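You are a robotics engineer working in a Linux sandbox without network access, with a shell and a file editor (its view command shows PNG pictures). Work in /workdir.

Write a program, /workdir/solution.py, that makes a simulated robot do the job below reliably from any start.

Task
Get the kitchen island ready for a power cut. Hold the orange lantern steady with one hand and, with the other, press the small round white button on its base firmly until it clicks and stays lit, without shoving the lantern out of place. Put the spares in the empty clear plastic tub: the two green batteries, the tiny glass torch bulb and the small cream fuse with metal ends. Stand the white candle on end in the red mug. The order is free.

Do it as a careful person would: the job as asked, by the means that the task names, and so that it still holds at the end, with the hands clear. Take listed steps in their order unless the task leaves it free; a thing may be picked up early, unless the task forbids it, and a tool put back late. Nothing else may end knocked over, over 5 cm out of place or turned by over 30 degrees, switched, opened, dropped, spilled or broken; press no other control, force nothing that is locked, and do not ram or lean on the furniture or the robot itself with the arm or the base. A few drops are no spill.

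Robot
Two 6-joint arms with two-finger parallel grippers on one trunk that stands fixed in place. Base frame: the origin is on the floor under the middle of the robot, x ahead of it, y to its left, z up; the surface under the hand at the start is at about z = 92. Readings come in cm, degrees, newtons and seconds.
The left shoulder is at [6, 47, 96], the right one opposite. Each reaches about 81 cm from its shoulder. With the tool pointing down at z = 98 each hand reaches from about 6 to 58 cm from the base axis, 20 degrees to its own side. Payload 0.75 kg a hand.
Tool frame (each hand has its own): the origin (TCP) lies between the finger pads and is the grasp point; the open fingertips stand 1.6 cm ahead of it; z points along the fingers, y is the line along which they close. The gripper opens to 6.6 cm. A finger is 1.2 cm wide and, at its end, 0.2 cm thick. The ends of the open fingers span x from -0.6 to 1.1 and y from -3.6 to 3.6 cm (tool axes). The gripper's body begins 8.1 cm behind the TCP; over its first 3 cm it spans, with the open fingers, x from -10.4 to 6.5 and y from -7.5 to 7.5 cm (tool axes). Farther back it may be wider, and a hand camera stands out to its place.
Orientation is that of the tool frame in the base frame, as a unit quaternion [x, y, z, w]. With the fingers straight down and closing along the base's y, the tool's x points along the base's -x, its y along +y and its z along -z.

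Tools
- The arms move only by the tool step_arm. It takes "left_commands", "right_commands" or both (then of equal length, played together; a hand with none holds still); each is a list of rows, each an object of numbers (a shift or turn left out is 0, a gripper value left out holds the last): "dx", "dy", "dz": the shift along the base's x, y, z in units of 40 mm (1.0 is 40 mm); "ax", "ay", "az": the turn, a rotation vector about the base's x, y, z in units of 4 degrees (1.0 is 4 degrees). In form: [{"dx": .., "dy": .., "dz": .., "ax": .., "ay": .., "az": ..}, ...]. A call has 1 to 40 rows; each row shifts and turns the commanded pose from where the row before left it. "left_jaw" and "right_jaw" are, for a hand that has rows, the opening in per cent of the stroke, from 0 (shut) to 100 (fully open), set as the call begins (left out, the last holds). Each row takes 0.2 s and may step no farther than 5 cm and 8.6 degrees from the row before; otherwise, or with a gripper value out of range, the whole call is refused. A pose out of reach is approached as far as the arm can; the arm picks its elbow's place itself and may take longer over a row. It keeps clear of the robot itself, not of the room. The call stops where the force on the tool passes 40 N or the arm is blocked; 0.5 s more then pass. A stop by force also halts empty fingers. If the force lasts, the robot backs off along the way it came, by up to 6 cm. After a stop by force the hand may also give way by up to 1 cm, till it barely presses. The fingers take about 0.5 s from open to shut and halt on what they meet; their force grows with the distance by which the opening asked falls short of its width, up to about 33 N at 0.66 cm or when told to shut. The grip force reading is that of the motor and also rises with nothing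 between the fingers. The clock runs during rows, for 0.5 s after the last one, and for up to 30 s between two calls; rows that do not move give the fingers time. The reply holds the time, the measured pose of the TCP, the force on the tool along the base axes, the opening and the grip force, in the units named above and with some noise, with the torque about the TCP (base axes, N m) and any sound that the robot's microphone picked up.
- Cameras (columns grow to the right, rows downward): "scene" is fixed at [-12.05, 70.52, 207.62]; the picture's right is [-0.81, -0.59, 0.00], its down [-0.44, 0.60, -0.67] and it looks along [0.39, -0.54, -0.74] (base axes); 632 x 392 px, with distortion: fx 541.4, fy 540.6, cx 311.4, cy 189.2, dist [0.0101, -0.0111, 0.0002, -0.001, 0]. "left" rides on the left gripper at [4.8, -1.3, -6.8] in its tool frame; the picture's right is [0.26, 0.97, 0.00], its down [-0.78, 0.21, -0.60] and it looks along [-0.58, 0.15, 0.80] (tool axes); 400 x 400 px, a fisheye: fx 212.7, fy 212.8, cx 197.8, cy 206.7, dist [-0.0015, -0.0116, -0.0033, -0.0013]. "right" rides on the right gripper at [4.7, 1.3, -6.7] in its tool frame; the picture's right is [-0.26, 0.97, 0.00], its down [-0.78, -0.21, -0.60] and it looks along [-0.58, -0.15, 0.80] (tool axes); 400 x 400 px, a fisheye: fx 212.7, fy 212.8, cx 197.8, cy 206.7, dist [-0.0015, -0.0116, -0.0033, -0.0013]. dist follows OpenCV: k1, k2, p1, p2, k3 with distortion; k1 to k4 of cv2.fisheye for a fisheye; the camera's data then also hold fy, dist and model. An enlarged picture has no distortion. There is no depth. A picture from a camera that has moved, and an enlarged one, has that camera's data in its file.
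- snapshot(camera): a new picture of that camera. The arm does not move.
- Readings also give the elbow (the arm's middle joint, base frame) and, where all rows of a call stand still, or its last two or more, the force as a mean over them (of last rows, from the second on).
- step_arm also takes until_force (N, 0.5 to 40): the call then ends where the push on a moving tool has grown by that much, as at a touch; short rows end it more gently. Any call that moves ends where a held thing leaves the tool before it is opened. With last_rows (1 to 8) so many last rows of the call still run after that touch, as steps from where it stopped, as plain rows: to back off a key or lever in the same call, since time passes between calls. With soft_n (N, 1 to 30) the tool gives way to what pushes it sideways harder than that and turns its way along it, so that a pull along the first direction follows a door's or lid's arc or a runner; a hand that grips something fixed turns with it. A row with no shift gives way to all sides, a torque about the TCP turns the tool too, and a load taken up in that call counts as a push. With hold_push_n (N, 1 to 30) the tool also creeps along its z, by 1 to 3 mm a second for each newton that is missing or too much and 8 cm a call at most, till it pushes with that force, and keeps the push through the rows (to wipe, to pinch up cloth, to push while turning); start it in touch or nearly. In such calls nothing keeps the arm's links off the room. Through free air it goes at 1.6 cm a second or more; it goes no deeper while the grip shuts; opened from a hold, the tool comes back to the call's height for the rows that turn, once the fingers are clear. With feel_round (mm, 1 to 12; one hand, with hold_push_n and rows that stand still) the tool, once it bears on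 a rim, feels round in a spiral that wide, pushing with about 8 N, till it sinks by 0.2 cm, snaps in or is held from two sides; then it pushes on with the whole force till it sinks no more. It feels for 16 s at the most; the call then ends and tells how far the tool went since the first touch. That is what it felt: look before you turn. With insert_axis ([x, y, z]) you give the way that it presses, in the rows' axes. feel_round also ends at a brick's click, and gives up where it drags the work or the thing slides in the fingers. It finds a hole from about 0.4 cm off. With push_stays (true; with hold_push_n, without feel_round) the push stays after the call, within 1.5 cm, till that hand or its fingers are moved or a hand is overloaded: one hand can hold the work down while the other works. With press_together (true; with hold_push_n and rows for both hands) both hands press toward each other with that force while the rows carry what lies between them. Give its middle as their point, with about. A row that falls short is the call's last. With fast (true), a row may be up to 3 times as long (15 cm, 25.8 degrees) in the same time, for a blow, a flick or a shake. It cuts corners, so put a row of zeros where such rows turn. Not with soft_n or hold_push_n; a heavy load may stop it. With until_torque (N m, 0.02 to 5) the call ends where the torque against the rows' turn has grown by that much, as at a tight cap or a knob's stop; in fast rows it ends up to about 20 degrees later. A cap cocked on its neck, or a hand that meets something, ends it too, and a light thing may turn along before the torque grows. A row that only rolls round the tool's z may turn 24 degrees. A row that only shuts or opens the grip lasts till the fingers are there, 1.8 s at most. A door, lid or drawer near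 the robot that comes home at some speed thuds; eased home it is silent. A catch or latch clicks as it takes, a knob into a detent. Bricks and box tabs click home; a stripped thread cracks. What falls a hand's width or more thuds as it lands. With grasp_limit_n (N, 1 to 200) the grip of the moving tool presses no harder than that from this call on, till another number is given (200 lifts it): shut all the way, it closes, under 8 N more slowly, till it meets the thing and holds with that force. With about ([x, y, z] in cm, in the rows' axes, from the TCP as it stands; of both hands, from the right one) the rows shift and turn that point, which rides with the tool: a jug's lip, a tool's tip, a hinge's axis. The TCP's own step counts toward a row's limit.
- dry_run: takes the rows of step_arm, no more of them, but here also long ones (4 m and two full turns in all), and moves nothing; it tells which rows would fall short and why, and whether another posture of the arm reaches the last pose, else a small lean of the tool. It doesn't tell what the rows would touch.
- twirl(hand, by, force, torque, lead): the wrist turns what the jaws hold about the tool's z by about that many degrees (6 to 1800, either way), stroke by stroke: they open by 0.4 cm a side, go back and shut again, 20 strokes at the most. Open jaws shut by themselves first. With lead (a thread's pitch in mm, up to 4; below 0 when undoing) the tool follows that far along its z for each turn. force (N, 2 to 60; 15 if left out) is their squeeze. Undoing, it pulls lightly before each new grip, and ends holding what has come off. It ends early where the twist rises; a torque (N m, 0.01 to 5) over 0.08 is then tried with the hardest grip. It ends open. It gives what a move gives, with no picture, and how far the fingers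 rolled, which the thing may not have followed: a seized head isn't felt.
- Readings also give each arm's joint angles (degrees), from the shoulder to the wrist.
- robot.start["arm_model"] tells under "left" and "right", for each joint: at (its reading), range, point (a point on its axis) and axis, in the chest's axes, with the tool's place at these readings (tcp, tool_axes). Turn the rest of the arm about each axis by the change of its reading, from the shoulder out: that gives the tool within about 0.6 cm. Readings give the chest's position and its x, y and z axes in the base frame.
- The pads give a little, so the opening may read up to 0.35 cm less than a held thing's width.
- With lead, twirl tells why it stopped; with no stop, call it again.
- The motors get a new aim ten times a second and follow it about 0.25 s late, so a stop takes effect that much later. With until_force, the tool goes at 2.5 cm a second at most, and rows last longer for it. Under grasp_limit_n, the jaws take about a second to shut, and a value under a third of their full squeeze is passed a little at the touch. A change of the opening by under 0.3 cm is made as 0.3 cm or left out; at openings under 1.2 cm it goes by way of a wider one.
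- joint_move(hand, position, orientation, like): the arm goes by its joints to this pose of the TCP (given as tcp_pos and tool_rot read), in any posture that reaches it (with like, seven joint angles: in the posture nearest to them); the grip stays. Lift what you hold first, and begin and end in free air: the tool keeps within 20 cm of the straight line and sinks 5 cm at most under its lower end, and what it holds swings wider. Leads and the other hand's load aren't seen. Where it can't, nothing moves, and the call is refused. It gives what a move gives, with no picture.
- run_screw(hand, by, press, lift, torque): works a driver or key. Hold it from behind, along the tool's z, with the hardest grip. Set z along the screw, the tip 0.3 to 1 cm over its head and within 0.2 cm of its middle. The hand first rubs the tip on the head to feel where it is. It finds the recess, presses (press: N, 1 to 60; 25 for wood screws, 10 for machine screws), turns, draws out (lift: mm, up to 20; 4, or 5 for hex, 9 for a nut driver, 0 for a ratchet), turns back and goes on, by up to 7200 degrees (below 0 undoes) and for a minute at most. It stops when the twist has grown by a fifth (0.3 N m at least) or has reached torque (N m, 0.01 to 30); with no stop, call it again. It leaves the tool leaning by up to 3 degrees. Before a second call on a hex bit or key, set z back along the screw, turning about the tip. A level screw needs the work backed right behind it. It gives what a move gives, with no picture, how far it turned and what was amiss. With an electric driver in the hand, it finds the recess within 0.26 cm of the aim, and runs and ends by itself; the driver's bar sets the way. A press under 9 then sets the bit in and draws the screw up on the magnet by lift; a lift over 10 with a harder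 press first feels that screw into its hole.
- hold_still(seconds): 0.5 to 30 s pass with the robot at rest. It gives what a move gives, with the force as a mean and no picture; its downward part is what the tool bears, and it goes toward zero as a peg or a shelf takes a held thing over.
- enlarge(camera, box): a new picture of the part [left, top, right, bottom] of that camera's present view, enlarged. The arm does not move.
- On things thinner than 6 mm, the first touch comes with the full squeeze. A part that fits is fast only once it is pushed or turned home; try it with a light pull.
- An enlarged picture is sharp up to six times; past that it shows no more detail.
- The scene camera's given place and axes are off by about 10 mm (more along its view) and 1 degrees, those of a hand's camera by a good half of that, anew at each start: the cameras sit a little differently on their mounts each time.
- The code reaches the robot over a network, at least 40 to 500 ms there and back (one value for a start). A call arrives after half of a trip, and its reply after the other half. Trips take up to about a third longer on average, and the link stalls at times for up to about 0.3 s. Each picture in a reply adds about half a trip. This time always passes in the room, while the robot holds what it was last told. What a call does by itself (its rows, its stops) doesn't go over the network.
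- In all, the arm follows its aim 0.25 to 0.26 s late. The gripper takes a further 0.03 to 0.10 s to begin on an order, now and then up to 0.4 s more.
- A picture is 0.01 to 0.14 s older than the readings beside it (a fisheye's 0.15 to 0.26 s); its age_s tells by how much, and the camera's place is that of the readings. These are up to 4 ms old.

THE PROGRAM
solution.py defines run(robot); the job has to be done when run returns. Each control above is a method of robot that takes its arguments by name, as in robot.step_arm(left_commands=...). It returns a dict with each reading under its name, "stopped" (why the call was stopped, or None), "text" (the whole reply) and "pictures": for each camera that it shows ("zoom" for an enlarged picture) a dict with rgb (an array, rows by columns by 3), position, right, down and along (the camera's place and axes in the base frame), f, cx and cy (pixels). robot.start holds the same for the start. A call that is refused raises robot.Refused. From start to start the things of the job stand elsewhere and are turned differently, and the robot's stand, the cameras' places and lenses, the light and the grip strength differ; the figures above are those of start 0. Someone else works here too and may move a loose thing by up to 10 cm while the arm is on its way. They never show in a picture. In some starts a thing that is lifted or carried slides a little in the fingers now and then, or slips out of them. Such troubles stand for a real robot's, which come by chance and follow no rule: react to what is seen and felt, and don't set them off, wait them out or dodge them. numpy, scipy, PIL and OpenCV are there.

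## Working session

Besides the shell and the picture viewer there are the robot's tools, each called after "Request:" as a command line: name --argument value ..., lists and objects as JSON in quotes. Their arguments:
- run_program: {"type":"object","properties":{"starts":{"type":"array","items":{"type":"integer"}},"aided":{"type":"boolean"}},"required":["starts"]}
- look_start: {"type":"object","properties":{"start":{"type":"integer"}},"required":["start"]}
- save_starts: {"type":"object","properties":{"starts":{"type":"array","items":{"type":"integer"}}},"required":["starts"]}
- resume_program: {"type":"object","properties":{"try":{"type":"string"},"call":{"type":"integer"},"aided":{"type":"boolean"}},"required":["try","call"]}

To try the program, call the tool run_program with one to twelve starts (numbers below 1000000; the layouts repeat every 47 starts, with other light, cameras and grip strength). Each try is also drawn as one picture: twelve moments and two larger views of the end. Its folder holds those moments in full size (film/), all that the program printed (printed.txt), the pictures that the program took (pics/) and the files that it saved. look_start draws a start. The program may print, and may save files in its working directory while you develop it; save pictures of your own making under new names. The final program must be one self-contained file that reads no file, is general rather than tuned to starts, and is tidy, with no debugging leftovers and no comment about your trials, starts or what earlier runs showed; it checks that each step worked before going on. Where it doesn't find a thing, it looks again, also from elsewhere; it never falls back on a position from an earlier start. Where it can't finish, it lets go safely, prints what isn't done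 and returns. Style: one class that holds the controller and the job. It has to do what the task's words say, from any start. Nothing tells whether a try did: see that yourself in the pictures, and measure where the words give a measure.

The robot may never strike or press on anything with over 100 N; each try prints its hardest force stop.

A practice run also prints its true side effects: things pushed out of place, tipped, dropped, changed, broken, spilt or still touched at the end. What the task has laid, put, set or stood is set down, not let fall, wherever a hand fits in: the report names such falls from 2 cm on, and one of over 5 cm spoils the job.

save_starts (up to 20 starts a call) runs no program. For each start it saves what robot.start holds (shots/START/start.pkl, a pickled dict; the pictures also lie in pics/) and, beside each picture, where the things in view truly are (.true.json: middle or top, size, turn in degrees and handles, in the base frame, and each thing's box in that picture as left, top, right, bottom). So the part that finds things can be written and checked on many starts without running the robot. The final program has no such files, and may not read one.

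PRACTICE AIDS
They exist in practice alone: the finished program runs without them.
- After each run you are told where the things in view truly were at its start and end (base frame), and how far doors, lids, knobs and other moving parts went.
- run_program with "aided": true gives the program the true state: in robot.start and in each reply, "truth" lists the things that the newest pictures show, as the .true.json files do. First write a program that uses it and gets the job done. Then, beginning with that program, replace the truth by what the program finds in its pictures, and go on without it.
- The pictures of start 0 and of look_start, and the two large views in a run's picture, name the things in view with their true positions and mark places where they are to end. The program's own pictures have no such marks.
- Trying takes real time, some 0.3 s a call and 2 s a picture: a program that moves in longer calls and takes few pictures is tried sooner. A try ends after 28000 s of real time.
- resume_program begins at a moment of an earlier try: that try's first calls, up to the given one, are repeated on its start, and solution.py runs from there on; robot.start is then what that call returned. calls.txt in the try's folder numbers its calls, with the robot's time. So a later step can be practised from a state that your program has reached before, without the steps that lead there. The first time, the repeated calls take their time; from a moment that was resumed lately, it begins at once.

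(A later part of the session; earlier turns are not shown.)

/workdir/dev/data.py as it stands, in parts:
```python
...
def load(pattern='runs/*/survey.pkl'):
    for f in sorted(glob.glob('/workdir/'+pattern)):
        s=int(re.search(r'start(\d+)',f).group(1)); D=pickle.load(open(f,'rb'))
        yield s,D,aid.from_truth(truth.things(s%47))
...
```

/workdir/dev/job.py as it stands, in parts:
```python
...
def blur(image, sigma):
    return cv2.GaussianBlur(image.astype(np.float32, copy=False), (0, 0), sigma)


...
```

```bash
cd /workdir; md5sum solution.py; cat > /tmp/tex.py <<'EOF'
import sys,glob,pickle,time; sys.path.insert(0,'/workdir/dev')
import job
from job import *
C=[]
for f in sorted(glob.glob('/workdir/runs/*/pairs.pkl')):
    for c in pickle.load(open(f,'rb')): c['run']=f.split('/')[-2]; C.append(c)
print(len(C))
tiles=[]
for c in C[3::7][:12]:
    a,b=(np.log(blur(c['views'][i].rgb,1.0).mean(2)+25) for i in (0,1))
    d=a-b; d=blur(np.abs(d-np.median(d)),1.2)
    im=np.ascontiguousarray(c['views'][0].rgb[...,::-1])[:340,60:340]
    t=cv2.applyColorMap(np.clip(d/0.1*255,0,255).astype(np.uint8),cv2.COLORMAP_VIRIDIS)[:340,60:340]
    tiles+= [im,t]
cv2.imwrite('/tmp/a.png',np.vstack([np.hstack(tiles[i:i+6]) for i in range(0,len(tiles),6)]))
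EOF
python3 /tmp/tex.py
```

```text
10e6f986a9f7e6a7ec217181994a6116  solution.py
88
```

View /tmp/a.png

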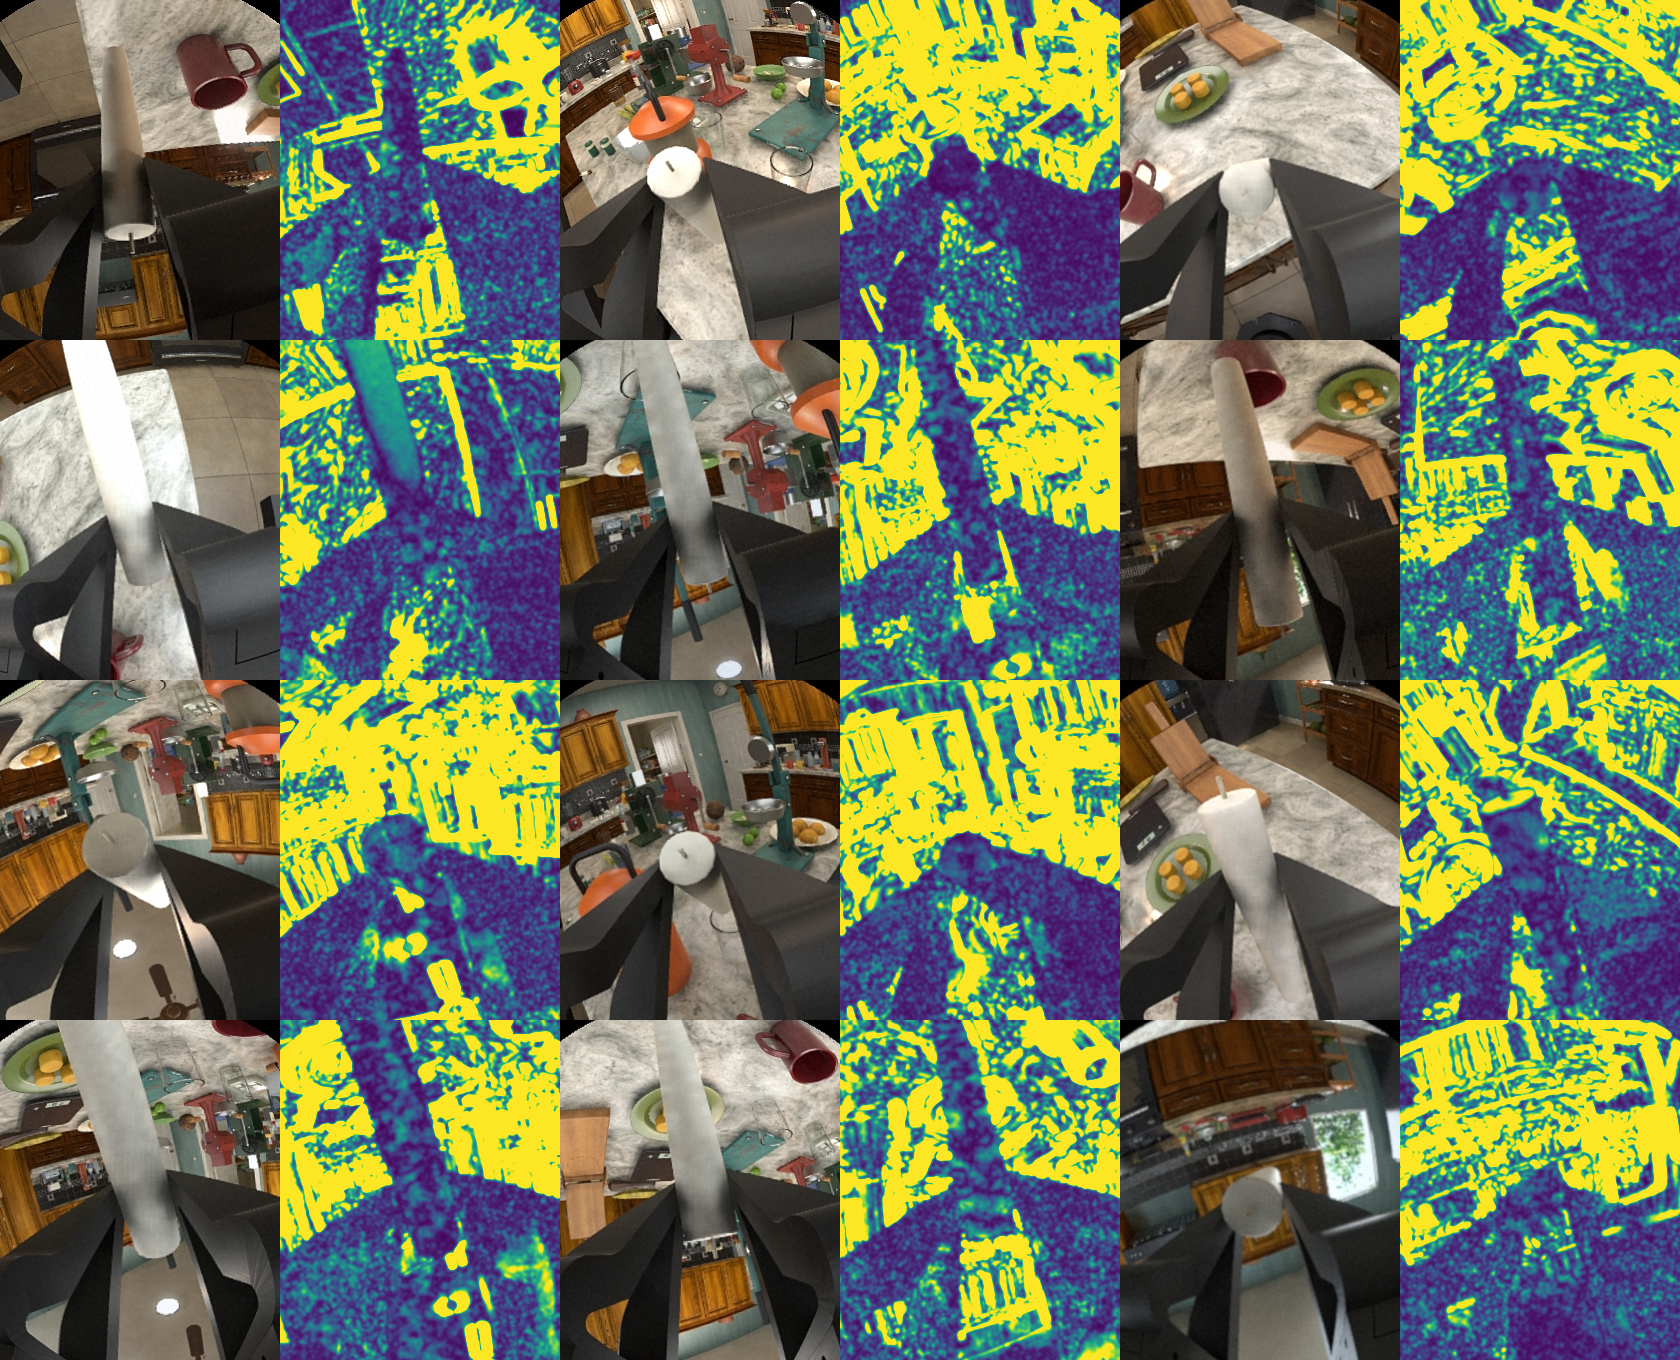

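```bash
cd /workdir; md5sum solution.py dev/final_v1.py dev/job.py; wc -l src/*.py; cat src/35_find.py
```

```text
10e6f986a9f7e6a7ec217181994a6116  solution.py
10e6f986a9f7e6a7ec217181994a6116  dev/final_v1.py
1980c0f95ac0fb45008eaf117fa462be  dev/job.py
    42 src/00_head.py
   246 src/10_geom.py
   263 src/20_views.py
   138 src/30_things.py
   248 src/35_find.py
   291 src/40_ctrl.py
   206 src/50_see.py
   146 src/60_track.py
   271 src/70_carry.py
   235 src/80_lantern.py
    50 src/90_main.py
     4 src/99_run.py
  2140 total


# ---------------------------------------------------------- finding things

def ramp(value, low, high):
    return np.clip((value - low) / (high - low), 0, 1)


# How much a pixel has of each colour, from its log brightness, red/green and green/blue.
COLOURS = {
    "orange": lambda level, red, yellow: ramp(red, 0.22, 0.48) * ramp(yellow, 0.02, 0.25) * ramp(level, -1.9, -1.3),
    "red": lambda level, red, yellow: ramp(red, 0.15, 0.55) * ramp(yellow - 0.2 * red, 0.12, -0.08),
    "green": lambda level, red, yellow: ramp(red, -0.12, -0.4),
    "black": lambda level, red, yellow: ramp(level, -0.6, -1.5) * ramp(np.hypot(red, yellow), 0.7, 0.3),
    "brass": lambda level, red, yellow: (ramp(yellow - 0.4 * level, 0.15, 0.6)
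                                         * ramp(red, 0.65, 0.45) * ramp(red, -0.25, -0.05)),
    "cream": lambda level, red, yellow: ramp(yellow, 0.0, 0.16) * ramp(level, -0.35, -0.05) * ramp(red, 0.35, 0.2),
    "white": lambda level, red, yellow: 3 * ramp(level, -0.15, 0.7) * ramp(np.hypot(red, yellow), 0.35, 0.2),
    "pale": lambda level, red, yellow: ramp(red, 0.45, 0.22) * ramp(level, -1.5, -1.0),
    "wax": lambda level, red, yellow: ramp(red, 0.4, 0.2) * ramp(level, -1.1, -0.6) * ramp(yellow, -0.06, 0.0),
    "wood": lambda level, red, yellow: (ramp(red, 0.08, 0.22) * ramp(red, 0.55, 0.4)
                                        * ramp(yellow, 0.1, 0.27) * ramp(level, -1.3, -0.9)),
    "haze": lambda level, red, yellow: (2.5 * ramp(red + yellow, 0.08, -0.17)
                                        * ramp(np.hypot(red, yellow), 0.4, 0.25) * ramp(level, -0.9, -0.6)),
}

# How each kind looks, as cylinders (colour, weight, from, to, radius) in its own frame.
LOOKS = {
    "lantern": [("orange", 3, (0, 0, 19.4), (0, 0, 20.4), 5.3), ("orange", 3, (0, 0, 0.2), (0, 0, 10.6), 5.95),
                ("black", 1, (-3, 0, BAR), (3, 0, BAR), 0.5), ("black", 0.5, (-4.1, 0, 21), (-4.1, 0, 25.4), 0.5),
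                ("black", 0.5, (4.1, 0, 21), (4.1, 0, 25.4), 0.5), ("wood", 0.7, (8.1, 0, 2.6), (10.9, 0, 2.6), 1.0),
                ("pale", 0.3, (7.2, 0, 3.6), (7.2, 0, 8), 0.5), ("pale", 0.7, (0, -6, 4.5), BUTTON, 0.95)],
    "mug": [("red", 4, (0, 0, 0.3), (0, 0, 9), 3.85), ("red", 0.5, (4.4, 0, 7.5), (6.8, 0, 7.5), 0.55),
            ("red", 0.5, (7.2, 0, 3), (7.2, 0, 7), 0.5)],
    "tub": [("haze", 1, (0, 0, 0.3), (0, 0, TUB_HEIGHT), TUB_CORNER - 0.15)],
    "battery": [("green", 3, (0, 0, 0), (0, 0, 5.9), 1.68), ("pale", 0.5, (0, 0, 5.9), (0, 0, 6.1), 0.45)],
    "lying battery": [("green", 1, (-2.95, 0, 1.7), (2.95, 0, 1.7), 1.68)],
    "fuse": [("brass", 1, (1.4, 0, 0.7), (2.5, 0, 0.7), 0.68), ("brass", 1, (-2.5, 0, 0.7), (-1.4, 0, 0.7), 0.68),
             ("cream", 1.5, (-1.4, 0, 0.7), (1.4, 0, 0.7), 0.7)],
    "bulb": [("brass", 1.5, (-1.4, 0, 0.45), (-0.2, 0, 0.45), 0.46), ("white", 1, (0, 0, 0.6), (1.15, 0, 0.6), 0.52)],
    "candle": [("white", 3, (-8, 0, 1.05), (8, 0, 1.05), 1.03), ("white", 1, (-8, 0, 1.05), (-6.5, 0, 1.05), 1.03),
               ("white", 1, (6.5, 0, 1.05), (8, 0, 1.05), 1.03)],
    "standing candle": [("wax", 1, (0, 0, 6.5), (0, 0, 9.5), 1.03)],
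}
LOOKS["button"] = LOOKS["lantern"][-1:]

# The least likeness that counts as a find.
ENOUGH = {"lantern": 0.35, "mug": 0.28, "tub": 0.44, "battery": 0.33, "lying battery": 0.4, "fuse": 0.33,
          "bulb": 0.46, "candle": 0.55, "standing candle": 0.35, "button": 0.45}


def colour_map(view, colour):
    """Per pixel: how much it has of a colour, and whether it shows the room."""
    if colour not in view.cues:
        view.cues[colour] = np.dstack([COLOURS[colour](*np.moveaxis(tones(view), -1, 0)), view.seen]).astype(np.float32)
    return view.cues[colour]


def silhouette(start, end, radius, eyes, straight=0.0, fine=1):
    """Points on a cylinder's outline as each eye sees it, the ways out of it there, and the lengths they stand for.

    With straight, the cylinder is widened to a box with round corners. With fine, there are more points.
    """
    axis, middle, size = unit(end - start), (start + end) / 2, length(end - start)
    along = ((eyes - middle) @ axis)[:, None, None]
    aside = (eyes - middle)[:, None] - along * axis
    front = unit(aside)
    side = np.cross(axis, front)
    half = np.arccos(np.minimum((radius + straight) / length(aside)[..., None], 1))
    arc = np.linspace(-1, 1, 12 * (fine + bool(straight)) + 1)[1::2, None]
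    count = fine * int(np.clip(size / radius, 2, 6))
    pieces = []
    for sign in (-1, 1):
        faces = sign * along > size / 2
        span = np.where(faces, np.pi - half, half)
        angle = np.pi * faces + span * arc
        spokes = np.cos(angle) * front + np.sin(angle) * side
        pieces.append((sign * size / 2 * axis, spokes,
                       np.cross(axis, spokes) * (radius + straight) * 2 * span / len(arc)))
        spokes = np.repeat(np.cos(half) * front + sign * np.sin(half) * side, count, axis=1)
        pieces.append((np.linspace(-size / 2, size / 2, 2 * count + 1)[1::2, None] * axis, spokes,
                       np.broadcast_to(axis * size / count * (half > 0), spokes.shape)))
    offsets = np.hstack([shift + radius * spokes + straight * np.clip(2 * spokes, -1, 1)
                         for shift, spokes, _ in pieces])
    across = np.cross(np.hstack([piece[2] for piece in pieces]), unit(middle + offsets - eyes[:, None]))
    return middle + offsets, unit(across) * np.sign(np.sum(across * offsets, axis=-1, keepdims=True)), length(across)


def contrast(view, part, origins, facings, slack, straight=0.0):
    """For poses of a part: its colour's contrast across its outline, and how much of that the view shows."""
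    colour, _, start, end, radius = part
    eyes = np.einsum("ni,nij->nj", view.position - origins, facings)
    points, outward, lengths = silhouette(np.array(start, float), np.array(end, float), radius, eyes, straight)
    shares = lengths / (lengths.sum(1, keepdims=True) + 1e-9)
    pixel = length(eyes - start)[:, None, None] / view.focal[0]
    step = np.minimum(np.maximum(slack, 1.5 * pixel), 0.8 * (radius + straight))
    inner, outer = (sample(colour_map(view, colour), project(view, origins[:, None] + ends @ facings.swapaxes(1, 2)))
                    for ends in (points - step * outward, points + np.maximum(step, slack) * outward))
    shown = shares * inner[..., 1] * outer[..., 1] * np.minimum(0.3 * (radius + straight) / pixel[..., 0], 1)
    return np.sum(shown * np.clip(inner[..., 0] - outer[..., 0], -1, 1), axis=1), shown.sum(1)


def likeness(kind, views, origins, facings, slack):
    """How well a kind of thing at some poses fits the views, from 0 to 1."""
    score = 0
    for part in LOOKS[kind]:
        fits, shown = np.array([contrast(view, part, origins, facings, slack, TUB_STRAIGHT * (kind == "tub"))
                                for view in views]).swapaxes(0, 1)
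        trust = 0.3 + np.clip(fits / (shown + 0.05), 0, 1)
        score += part[1] * np.sum(trust * fits, axis=0) / np.maximum(np.sum(trust * shown, axis=0), 0.5)
    return score / sum(part[1] for part in LOOKS[kind])


def agreement(thing, views):
    """How well a thing's main part fits the view that it fits worst."""
    fits, shown = np.hstack([contrast(view, LOOKS[thing.kind][0], thing.centre[None], about(2, [thing.yaw]), 0.3)
                             for view in views])
    return np.min((fits + 0.1) / (shown + 0.15))


def size_of(kind):
    """The radius of a kind's main part, and how far its parts stand out from its middle."""
    if kind == "tub":
        return TUB_STRAIGHT, TUB_STRAIGHT + TUB_CORNER
    return LOOKS[kind][0][4], max(length(np.array(end[:2], float)) for part in LOOKS[kind] for end in part[2:4]) + 0.5


def climb(score, spread, slack, finest, random):
    """Finds the small change that scores best, by drawing changes round the best ones so far."""
    change = np.zeros(len(spread))
    for share in (1, 0.75, 0.55, 0.4, 0.3, 0.2):
        changes = change + share * np.array(spread) * random.normal(size=(150, len(spread)))
        scores = score(changes, max(share * slack, finest))
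        weights = np.exp(50 * (scores - scores.max()))
        change = weights @ changes / weights.sum()
    return change, float(score(change[None], 1.5 * finest)[0])


def settle(thing, views, spread, random, free_height=False, both_ends=True):
    """The thing at the pose nearby that fits the views best. The candle moves lengthwise only if both ends show."""
    kind, (radius, extent) = thing.kind, size_of(thing.kind)
    middle = on(thing, LOOKS[kind][0][2:4]).mean(0)
    views = [view for view in views if unit(middle - view.position) @ view.axes[:, 2] > 0.3]
    if not views:
        return make_thing(kind, thing.centre, thing.yaw)
    turns = kind not in ("battery", "standing candle", "button")
    spreads = spread * np.array([3 * both_ends if kind == "candle" else 1, 1, free_height, turns * 57 / extent])

    def scores(changes, slack):
        origins, facings = on(thing, changes[:, :3]), about(2, thing.yaw + changes[:, 3])
        return likeness(kind, views, origins, facings, slack) - 0.01 * changes[:, 2] ** 2

    change, score = climb(scores, spreads, 0.6 * spread, min(0.2 * radius, 0.3), random)
    return make_thing(kind, on(thing, change[:3]), wrap(thing.yaw + change[3]), score)


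def likeliest(kind, views, low, high, free, random):
    """The best fit of a kind of thing in a part of the worktop, or None; free tells which spots to try."""
    colour, _, start, end, _ = LOOKS[kind][0]
    radius, extent = size_of(kind)
    cell, core = min(0.7 * radius, 1.2), (np.array(start) + end) / 2
    spots = plane_grid(low, ((high - low) / cell).astype(int) + 1, core[2], cell)
    values = np.array([sample(colour_map(view, colour), project(view, spots)) for view in views])
    amount = np.sum(values[..., 0] * values[..., 1], axis=0) / (values[..., 1].sum(0) + 0.5)
    strength = (blur(amount, 0.4 * radius / cell) - 0.8 * blur(amount, 2 * radius / cell))[free(spots)]
    yaws = np.linspace(0, 360, int(np.clip(4 * extent / cell, 1, 24)), endpoint=False)
    cores = spots[free(spots)][np.argsort(-strength)[:int(2500 * cell ** -1.5 / len(yaws))]]

    def turned(cores, yaws, slack):
        origins, yaws = (cores[:, None] - about(2, yaws) @ core).reshape(-1, 3), np.tile(yaws, len(cores))
        return origins, yaws, likeness(kind, views, origins, about(2, yaws), slack)

    found = []
    origins, yaws, scores = turned(cores, yaws, 0.8 * cell) if len(cores) else (None, None, np.zeros(1))
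    while len(found) < 6 and scores.max() > 0.1:
        best = scores.argmax()
        thing = settle(make_thing(kind, origins[best], yaws[best]), views, 0.7 * cell, random)
        scores[length(origins - origins[best]) < 1.5 * radius + 0.3 * extent] = 0
        rivals = turned(on(thing, [core]), thing.yaw + np.arange(0, 360, 7.5), 0.5 * cell)
        best = rivals[2].argmax()
        found += [thing, settle(make_thing(kind, rivals[0][best], rivals[1][best]), views, 0.3 * cell, random)]
    within = [thing for thing in found if np.all(np.abs(thing.centre[:2] - (low + high) / 2) < (high - low) / 2 + 1.5)]
    return max(within, key=lambda thing: thing.score, default=None)


def facing_evidence(lantern, views):
    """How surely the views show the lantern's crank and button on this side rather than the opposite one."""
    facings, evidence = about(2, lantern.yaw + np.array([0, 180])), np.zeros(2)
    for part in LOOKS["lantern"][-3:]:
        for view in views:
            fits, shown = contrast(view, part, np.array([lantern.centre] * 2), facings, 0.35)
            outward = facings @ unit(np.multiply(part[3], [1, 1, 0]))
            toward = unit(view.position - lantern.centre - facings @ part[3]) * outward
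            evidence += part[1] * (fits - 0.35 * shown) * ramp(toward.sum(1), 0.1, 0.3)
    return evidence[0] - evidence[1]


def hiding(view, things):
    """A view in which what some things cover counts as unseen."""
    seen = view.seen.copy()
    for thing in things:
        for start, end, radius in SHAPES[thing.kind]:
            ends = on(thing, [start, end])
            rims = np.vstack([ring(tip, ends[1] - ends[0], radius + 0.2) for tip in ends])
            if (unit(rims - view.position) @ view.axes[:, 2]).min() > 0:
                paint(seen, project(view, rims), 0)
    return SimpleNamespace(**{**vars(view), "seen": seen, "cues": {"tones": tones(view)}})


def wick_contrast(view, tip, outward):
    """How clearly a view shows a short, thin line that stands out from a candle's end."""
    across = unit(np.cross(outward, tip - view.position))
    along, aside = np.arange(-0.8, 2.4, 0.04)[:, None, None], np.linspace(-0.45, 0.45, 31)[:, None]
    tone = sample(tones(view), project(view, tip + along * outward + aside * across)) * [1, 2, 3]
    tone = cv2.blur(tone, (1, 7))
    left, right = tone[:, 3:-3] - tone[:, :-6], tone[:, 3:-3] - tone[:, 6:]
    ridge = np.maximum(length(left + right) - length(left - right), 0)
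    return max(np.max(ridge[first:first + 8].min(0) - ridge[first + 28:first + 42].mean(0)) for first in range(8, 36))


def candle_shift(view, grasp, random):
    """How the candle has turned and shifted in a grasp, by a view in the tool frame. Its wax is smooth and grey."""
    foot, tip, radius = (np.array(part, float) for part in SHAPES["candle"][0])
    tone = blur(tones(view), 0.7)
    grey = ramp(length(tone[..., 1:]), 0.4, 0.2)
    rough = np.sqrt(np.abs(cv2.cornerMinEigenVal(blur(np.exp(tone[..., 0]), 1.2), 5)))
    layers = np.dstack([tone, grey, grey * ramp(rough, 0.007, 0.003), view.seen])

    def scores(changes, slack):
        tcps, tools = swivelled(grasp, changes)
        eyes = tcps + tools @ view.position
        points, outward, lengths = silhouette(foot, tip, radius, eyes, fine=4)
        across = points + np.multiply.outer([-0.6, -slack, slack, 0.6], outward) - tcps[:, None]
        values = sample(layers, project(view, across @ tools))
        (deep, inner, outer, _), (greys, waxes, seen) = values[..., :3], np.moveaxis(values[..., 3:], -1, 0)
        edges = greys[1] * ramp(length(inner - outer) - length(inner - deep), 0, 0.2)
        fits = waxes[0] - 0.45 + seen[2] * (edges - 0.4 + 0.5 * seen[3] * (waxes[0] - waxes[3]))
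        unlikely = 0.12 * ramp(np.abs(changes[:, 0]), 15, 30) + changes[:, 1:] ** 2 @ [0.04, 0.6, 0.6]
        through_hand = np.sum((foot - tcps) * tools[..., 2], axis=1) < -7
        return np.sum(fits * seen[0] * lengths / length(points - eyes[:, None]), axis=1) - unlikely - 9 * through_hand

    grid = np.array([[angle, slide, 0, 0] for angle in range(-118, 119, 4) for slide in (-2, -1, 0, 1)], float)
    fits = []
    for first in [np.zeros(4)] + [sector[scores(sector, 0.25).argmax()] for sector in np.split(grid, 5)]:
        change, score = climb(lambda c, slack: scores(first + c, slack) / 2, [6, 0.5, 0.12, 0.15], 0.22, 0.07, random)
        fits.append((score, first + change))
    angle, slide = max(fits, key=lambda fit: fit[0])[1][:2]
    return np.array([angle, max(slide, 0), 0, 0])       # its weight can only draw it out foot first
```

```bash
cd /workdir; cat src/70_carry.py; cat dev/held_eval.py; cat dev/exp_turned.py
```

```text
    # -- picking and placing

    def tub_places(self, kind, tub, facings):
        """Random poses for a spare in the tub, what each costs and the way up from it.

        The less room a pose leaves for batteries that are yet to come, the more it costs.
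        """
        small, solids, count = kind in SMALL, self.standing()[1:], len(facings)
        drop = 0.35 * small + 3.5 * self.random.random(count) ** 3
        facings = facings @ turn(small * self.random.normal(0, 10, (count, 3)))
        centres, radii = thing_spheres(kind)
        centres = centres @ np.swapaxes(facings, 1, 2)
        lowest = (centres[..., 2] - radii).min(1) if small else 0
        origins = on(tub, np.c_[self.random.uniform(-4, 4, (count, 2)), TUB_FLOOR + drop - lowest])
        room, below = (room_for(kind, origins - fall * UP, facings, solids) for fall in (0, drop[:, None]))
        costs = (1.3 if small else 2) * drop + 3 * (drop > 1.6) + 4 * np.exp(-np.maximum(below, -0.8) / 0.5)
        costs[drop - lowest > 3.9] = np.inf
        if not any(thing.kind.endswith("battery") for thing in self.contents("tub")):
            spots = on(tub, plane_grid([-3.2, -3.2], (9, 9), TUB_FLOOR - TOP, 0.8).reshape(-1, 3))
            spots = spots[room_for("battery", spots, np.eye(3), solids) > 0.3]
            apart = np.min([length((origins + centre)[:, None, :2] - spots[:, :2])
                            for centre in centres.swapaxes(0, 1)], axis=0)
            left = ramp(apart - radii[0] - GRIPS["battery"][0] / 2, 0.3, 1.3).sum(1)
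            costs += 15 * (1 - left / (len(spots) + 1)) if small else 12 * np.exp(-left / 4)
        return origins, facings, np.where(room > 0.25, costs, np.inf), (TUB_HEIGHT + 2.5 - drop[:, None]) * UP

    def mug_places(self, kind, mug, facings):
        """Poses for the candle on its foot in the mug, what each costs and the way up from it."""
        facings = facings @ about(1, -90)
        origins = mug.centre + MUG_FLOOR * UP - facings @ SHAPES[kind][0][0]
        return origins, facings, np.zeros(len(facings)), np.tile(10.5 * UP, (len(facings), 1))

    def worktop_places(self, kind, worktop, facings):
        """Random poses on the free worktop, what each costs and the way up from it. The candle's top may be raised."""
        count = len(facings)
        origins = self.random.uniform([self.edge + 8, -45, TOP], [self.edge + 22, 45, TOP], (count, 3))
        room = room_for(kind, origins, facings, self.standing() + [lambda p: p[..., 0] - self.edge + 1])
        tilts = (kind == "candle") * np.maximum(self.random.uniform(-40, 40, count), 0)
        costs = 6 * np.exp(-np.abs(room) / 3) + np.maximum(length(origins - worktop.centre) - 45, 0) / 2 + tilts
        foot = facings @ SHAPES[kind][0][0]
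        facings = facings @ about(1, -tilts) @ about(0, 180 * (tilts > 0) * self.random.integers(0, 2, count))
        origins += foot - facings @ SHAPES[kind][0][0]
        return origins, facings, np.where(room > 2, costs, np.inf), np.tile(7 * UP, (count, 1))

    def rate_grasps(self, arm, thing, solids, strength=0.0, count=4000, lifting=True):
        """The possible ones of some random grasps, in the thing's own frame, with their ways in and their costs."""
        tcp, tool, cost = grasps(thing.kind, self.random, count, lifting)
        back, facing = 7 * unit(UP - tool[:, 2, 1, None] * tool[..., 1] - tool[..., 2]), about(2, thing.yaw)
        way, reach = self.reach_costs(arm, on(thing, tcp), facing @ tool, back @ facing.T, strength)
        cost = self.with_gaps(arm, way, cost + reach, solids, GRIPS[thing.kind][1], most=max(1500, count // 3))
        options = SimpleNamespace(tcp=tcp, tool=tool, back=back, way=way.swapaxes(0, 1), cost=cost)
        return among(options, np.isfinite(cost))

    def plan_place(self, arm, thing, grasp, target, count=40000):
        """The cheapest way to set a thing down with one of some grasps: in the tub, in the mug or on the worktop."""
        if not len(grasp.cost):
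            return None
        grasp = among(grasp, np.arange(count) % len(grasp.cost))
        places = {"tub": self.tub_places, "mug": self.mug_places, "worktop": self.worktop_places}[target.kind]
        outstretched = bearing(target.centre - arm.shoulder) - bearing(grasp.tool[..., 2])
        facings = about(2, self.random.normal(outstretched, self.random.choice([25, 140], count)))
        origin, facing, cost, back = places(thing.kind, target, facings)
        for tried in arm.held.tried if arm.held else ():
            cost += 6 * np.exp(-(length(origin - tried) / 2.5) ** 2)
        tcp, tool = origin + np.einsum("nij,nj->ni", facing, grasp.tcp), facing @ grasp.tool
        way, reach = self.reach_costs(arm, tcp, tool, back)
        cost = self.with_gaps(arm, way, grasp.cost + cost + reach + effort(grasp.way[:, -1], way[-1]),
                              self.solids(arm, [thing]), GRIPS[thing.kind][0] + 1, most=count // 5)
        best = cost.argmin()
        return SimpleNamespace(arm=arm, grasp=among(grasp, best), origin=origin[best], tcp=tcp[best], tool=tool[best],
                               back=back[best], posture=way[-1, best], cost=cost[best])

    def approach(self, arm, thing, grasp):
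        """Opens the fingers for a thing and brings them to where the way in to a grasp begins."""
        self.park(self.other(arm))
        if abs(self.width(arm) - GRIPS[thing.kind][1]) > 0.3:
            self.set_jaw(arm, GRIPS[thing.kind][1])
        self.travel(arm, grasp.way[-1])

    def close_in(self, arm, thing, grasp, short=0.0):
        """Moves along the way in to a grasp, up to a share of it short of its end."""
        tool = about(2, thing.yaw) @ grasp.tool
        arm.way_out = on(thing, grasp.tcp + grasp.back), tool
        self.glide(arm, on(thing, grasp.tcp + short * grasp.back), tool, 0.4 if short else 0.2)

    def grip(self, arm, thing, grasp):
        """Shuts the fingers on a thing. It is a setback if they do not come to its width."""
        width, opening, force = GRIPS[thing.kind]
        if not -0.5 < self.set_jaw(arm, 0, force) - width < 0.4:
            self.set_jaw(arm, opening)
            raise Setback(f"the grip on the {thing.kind} failed")
        arm.held = SimpleNamespace(thing=thing, grasp=grasp, width=arm.opening, posture=self.joints(arm),
                                   spheres=np.zeros((0, 4)), tried=[])

    def check_grip(self, arm):
        """It is a setback if the fingers have lost what they held."""
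        if arm.held and self.width(arm) < 0.55 * arm.held.width:
            thing, arm.held = arm.held.thing, None
            self.set_jaw(arm, GRIPS[thing.kind][1])
            if thing.kind == "lantern":
                self.bear(arm, np.zeros(3), self.joints(arm))
            else:
                thing.centre, self.let_go = at_height(self.pose(arm)[0], 0), thing
                self.forget(thing)
            raise Setback(f"the {thing.kind} has slipped out of the {arm.name} hand")

    def note_load(self, arm):
        """Notes the room that the held thing takes up in the tool frame."""
        (centres, radii), grasp = thing_spheres(arm.held.thing.kind), arm.held.grasp
        arm.held.spheres = np.c_[(centres - grasp.tcp) @ grasp.tool, radii]

    def check_candle(self, arm):
        """It is a setback if the candle has turned between the fingers. Notes how it is held now."""
        grasp, arm.held.spheres = arm.held.grasp, np.zeros((0, 4))      # or the view would leave it out
        shift = candle_shift(posed(self.glance(arm), arm.lens + arm.lens_error, arm.lens_axes), grasp, self.random)
        turned = abs(shift[0]) > 10
        grasp.tcp, grasp.tool = swivelled(grasp, turned * shift)
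        self.note_load(arm)
        if turned:
            raise Setback("the candle has turned between the fingers")

    def lower(self, arm, tcp, tool, beyond):
        """Lowers a load to a pose, or some cm beyond it, until it is felt to rest. Gives its height above the pose."""
        self.glide(arm, tcp + 0.9 * UP, tool, within=0.25)
        (here, tool), lag = self.pose(arm), 0
        while lag < 0.3 and here[2] > tcp[2] - beyond + 0.1:
            goal = here - min(0.45, here[2] - tcp[2] + beyond) * UP
            self.drive(arm, self.line(arm, self.joints(arm), goal, tool), pace=0.5)
            here, tool = self.pose(arm)
            lag = max(lag + here[2] - goal[2] - 0.1, 0)
        self.check_grip(arm)
        return here[2] - tcp[2]

    def release(self, arm, opening):
        """Lets go of the held thing where it is, and notes its pose."""
        (tcp, tool), thing, grasp = self.pose(arm), arm.held.thing, arm.held.grasp
        facing = tool @ grasp.tool.T
        thing.centre, thing.yaw = at_height(tcp - facing @ grasp.tcp, 0), bearing(facing[:, 0])
        self.set_jaw(arm, opening)
        arm.held, self.things = None, self.besides([thing]) + [thing]

    def put(self, arm, target):
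        """Sets the held thing down at a target, and tells whether there was a way to."""
        thing, grasp, tried = arm.held.thing, among(arm.held.grasp, None), arm.held.tried
        grasp.way, inside = self.joints(arm)[None, None], target.kind != "worktop"
        place = cheapest([self.plan_place(arm, thing, grasp, target)])
        if place is None or inside and len(tried) > 2:
            return False
        self.travel(arm, place.posture)
        view, planned = self.snap(arm), target.centre
        if inside:
            self.confirm(target, [view, self.overview(target)])
        tcp = place.tcp + target.centre - planned
        self.check_grip(arm)
        if thing.kind == "candle":
            self.check_candle(arm)
        self.glide(arm, tcp + place.back, place.tool, within=0.7)
        arm.way_out = tcp + place.back, place.tool
        tried.append(place.origin)
        height = self.lower(arm, tcp, place.tool, beyond={"candle": 0.9, "battery": 0.2}.get(thing.kind, 0))
        if height > 0.8 and len(tried) == 1:
            raise Setback(f"the {thing.kind} comes to rest too high")
        self.release(arm, STROKE if target.kind == "mug" else GRIPS[thing.kind][0] + 1)
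        if inside:
            thing.home, self.let_go = True, thing
        if target.kind == "mug":
            thing.kind, thing.centre = "standing candle", target.centre
        self.withdraw(arm)
        return True

    def pick(self, thing, targets):
        """Takes a thing up so that it can be set down at the first possible one of some targets."""
        if thing.kind == "candle":
            self.find_wick(thing)
        for target in targets:
            for count in (4000, 40000):
                options = ((arm, self.rate_grasps(arm, thing, self.solids(arm), count=count)) for arm in self.arms)
                plan = cheapest(self.plan_place(arm, thing, grasp, target) for arm, grasp in options)
                if plan:
                    return self.take(plan.arm, thing, plan.grasp)
        raise Setback(f"no hand can take the {thing.kind}")

    def take(self, arm, thing, grasp):
        """Closes in on a thing, checking its place on the way, grips it and lifts it."""
        self.approach(arm, thing, grasp)
        for short in (0.45, 0):
            self.confirm(thing, [self.snap(arm)])
            self.close_in(arm, thing, grasp, short)
        self.grip(arm, thing, grasp)
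        self.note_load(arm)
        self.things = self.besides([thing])
        self.withdraw(arm)
        self.check_grip(arm)
        return arm

    def deliver(self, kind, container, count=1):
        """Sees to it that a container holds count things of a kind.

        A thing goes by way of the worktop if it needs another grip or the other arm.
        """
        container = self.obtain(container)
        self.check_delivery(container)
        self.find_obstacles()
        while sum(thing.kind.endswith(kind) for thing in self.contents(container.kind)) < count:
            nearby = worktop_before(min(self.arms, key=lambda arm: length(arm.shoulder - container.centre)))
            laden = next((arm for arm in self.arms if arm.held), None)
            arm = laden or self.pick(self.obtain(kind), [container, nearby])
            if not self.put(arm, container):
                self.put(arm, nearby)
                raise Setback(f"the {kind} has to be gripped anew")
            self.check_delivery(container)

    def look_into(self, container):
        """Views of a container from a hand above it and from the scene camera. Corrects its pose by them."""
        arm = min(self.arms, key=lambda arm: length(self.pose(arm)[0] - container.centre))
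        above = self.look_at(arm, container.centre + 4 * UP, 18, slant=20,
                             without=[container] + self.contents(container.kind))
        if above:
            above.seen = grow(above.seen, -6)       # the very tip of a finger would pass for a metal cap
        self.park(arm)
        views = [view for view in (above, self.overview(container)) if view]
        self.confirm(container, views)
        return views

    def shows_inside(self, thing, container, views):
        """Whether views show a thing in a container. Notes where it has come to rest.

        A small thing is judged from above alone, and leniently, as nothing else in the tub is like it.
        """
        views = [posed(view, view.position - TUB_FLOOR * UP, view.axes) for view in views]
        where = {"point": container.centre, "without": [thing, container]}
        if container.kind == "mug":
            found = self.detect("standing candle", views, reach=2.8, **where)
        elif thing.kind in SMALL:
            found = self.detect(thing.kind, views[:1], reach=5.5, enough=0.3, **where)
        else:
            found = self.sight(thing.kind, views, reach=5.5, **where)
        if not found or np.abs((found.centre - container.centre) @ about(2, container.yaw)).max() > 5.4:
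            return False
        thing.kind, thing.centre, thing.yaw = found.kind, found.centre, found.yaw
        return True

    def find_inside(self, thing, container):
        """Looks into a container, a few times if need be, and tells whether a thing shows among its contents."""
        others = [other for other in self.contents(container.kind) if other is not thing]
        biggest_first = sorted([thing] + others, key=lambda each: -size_of(each.kind)[0])
        for _ in range(3):
            views = self.look_into(container)
            if any([self.shows_inside(each, container, views) and each is thing for each in biggest_first]):
                return True
        return False

    def check_delivery(self, container):
        """Looks for the thing that last left a hand, if it was meant for a container. Unless inside, it is lost."""
        thing = self.let_go
        if thing is None or container_for(thing) != container.kind:
            return
        inside = length(thing.centre - container.centre) < 12 and self.find_inside(thing, container)
        self.let_go = None
        if inside:
            thing.home, self.things = True, self.besides([thing]) + [thing]
        elif thing.home:
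            self.forget(thing)
            raise Setback(f"the {thing.kind} does not show in the {container.kind}")

    def unload(self):
        """Sets down on the worktop whatever the hands still hold."""
        for arm in self.arms:
            if arm.held and not self.put(arm, worktop_before(arm)):
                raise Setback(f"there is no room for the {arm.held.thing.kind}")
import sys,glob,pickle,time; sys.path.insert(0,'/workdir/dev')
import job
from job import *
np.set_printoptions(suppress=True,linewidth=200,precision=1)
def grasp_seen(v,g,r):
    t,R=swivelled(g,candle_shift(v,g,r)); return SimpleNamespace(tcp=t,tool=R),0,0
C=[]
for f in sorted(glob.glob('/workdir/runs/*/held.pkl')):
    for c in pickle.load(open(f,'rb')):
        if c['kind']=='candle': c['run']=f.split('/')[-2]; C.append(c)
def true_angle(c):
    p,R=c['pose']; t=[t for t in c['raw'] if 'candle' in t['name']][0]; a=np.arange(-180,180,.5)
    w=about(1,a)@c['tool'][0]; piv=TIP-[0,0,.9]; reach=(c['tcp']+c['tool']@piv)[0]; cen=p+(piv-reach*w)@R.T; ez=np.abs((w@R.T)[:,2])
    e=length(cen-t['centre'])**2/.7**2+(16*ez+2.1*np.sqrt(1-ez**2)-np.ptp(t['foot_top_z']))**2/.4**2
    return a[e.argmin()]
tiles=[]; errs=[]; t0=time.time()
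C=[c for c in C if abs(true_angle(c))<125]; calm=[]; margins=[]
for c in C:
    v=c['view']; seen=np.ones((400,400),np.uint8); v=SimpleNamespace(**{**vars(v),'position':c['lens'],'axes':c['lens_axes'],'seen':seen,'cues':{}})
    for side in (-1,1): paint(seen,project(v,finger_outline(side,c['opening'])),0)
    rows,cols=np.indices(seen.shape); seen[(np.hypot(cols-v.centre[0],rows-v.centre[1])>v.focal[0])|(rows>v.centre[1]+.58*v.focal[1])]=0; v.seen=grow(seen,-2)
    g=SimpleNamespace(tcp=c['tcp'],tool=c['tool']); h,score,old=grasp_seen(v,g,np.random.default_rng(0))
    a=turn_between(g.tool.T,h.tool.T)[1]; ta=true_angle(c); e=wrap(a-ta); errs.append(abs(e)); foot=bearing((about(1,ta)@-c['tool'][0])[[2,0]])
    (calm.append(round(abs(a))) if abs(ta)<15 else margins.append(round(score-old,2)))
    slide=(h.tcp+h.tool@(TIP-[0,0,.9])-g.tcp-g.tool@(TIP-[0,0,.9]))
    if abs(e)>13 or '-v' in sys.argv or '-t' in sys.argv and abs(ta)>15:
        print(c['run'],c['n'],f'true {ta:.0f} (foot {foot:.0f}) est {a:.0f} score {score:.2f} old {old:.2f} slide',slide)
        im=np.ascontiguousarray(v.rgb[...,::-1]).copy(); im[...,0][v.seen==0]=120
        for x in (-8,8): cv2.polylines(im,[project(v,(ring(np.array([x,0,1.05]),[1,0,0],1.05)-h.tcp)@h.tool).astype(np.int32)],True,(255,0,255),1)
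        pts=silhouette(np.array([-8,0,1.05]),np.array([8,0,1.05]),1.05,(h.tcp+h.tool@v.position)[None],0)[0][0]
        for q in project(v,(pts-h.tcp)@h.tool): cv2.circle(im,tuple(np.clip(q,-99,999).astype(int).tolist()),2,(0,0,255),-1)
        im=im[:340,60:340].copy(); cv2.putText(im,f"{c['run'][1:3]}_{c['run'][9:]} {c['n']} {ta:.0f}/{a:.0f}",(2,335),0,0.55,(0,255,0),1); tiles.append(im)
print(len(C),'cases; err percentiles',np.percentile(errs,[50,80,90,95,100]),'s each',round((time.time()-t0)/len(C),2))
print('unturned',len(calm),sorted(calm)[-10:],len(margins),'turned')
tiles=tiles[:18] or [np.zeros((340,280,3),np.uint8)]
while len(tiles)%6: tiles.append(tiles[0]*0)
cv2.imwrite('/tmp/a.png',np.vstack([np.hstack(tiles[i:i+6]) for i in range(0,len(tiles),6)]))
"""Practice only: lets the candle swing in a loosened grip once, to exercise the recovery."""
import sys,shutil; sys.path.insert(0,'/workdir/dev')
import trace_job, harness, job
from job import *
class T(trace_job.Traced):
    done=False
    def candle(s):
        s.call('snapshot',camera='scene'); t=[t for t in s.raw if 'candle' in t['name']]
        return t[0] if t else None
    def put(s,arm,target):
        if not s.done:
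            s.done=True; rnd=np.random.default_rng(1); keep=arm.held.spheres
            arm.held.spheres=np.vstack([keep,[[0,0,9,3.]]])
            for _ in range(400):
                g=arm.held.grasp; tool=about(2,rnd.uniform(-180,180))@g.tool; tcp=np.array([rnd.uniform(36,52),arm.shoulder[1]+rnd.uniform(-8,14),TOP+rnd.uniform(24,29)])
                q,ease=s.postures(arm,tcp,tool)
                if ease>3 and s.gap(arm,q,s.solids(arm))>4 and length(tcp-s.known('lantern').centre-20*UP)>21:
                    path=s.route(arm,q)
                    if path: s.travel(arm,q,path); break
            arm.held.spheres=keep
            for k in range(7):
                s.set_jaw(arm,0,1); q=s.joints(arm)
                if k: s.drive(arm,[q+[0,0,0,0,3,0],q-[0,0,0,0,3,0]]*k+[q],pace=6)
                s.call('hold_still',seconds=1+k/2); s.set_jaw(arm,0); s.glance(arm)
                t=[t for t in s.raw if 'candle' in t['name']]; s.say('swing',k,t and t[0]['foot_top_z'],s.width(arm))
                if s.width(arm)<1 or t and np.ptp(t[0]['foot_top_z'])>8: break
        return super().put(arm,target)
def body(robot):
    s=T(robot); s.attempt(s.survey); print('RESULT',s.attempt(s.deliver,'candle','mug'),s.attempt(s.unload))
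def run(robot):
    shutil.copy('/workdir/dev/job.py','job.py'); harness.main(robot,body)
```

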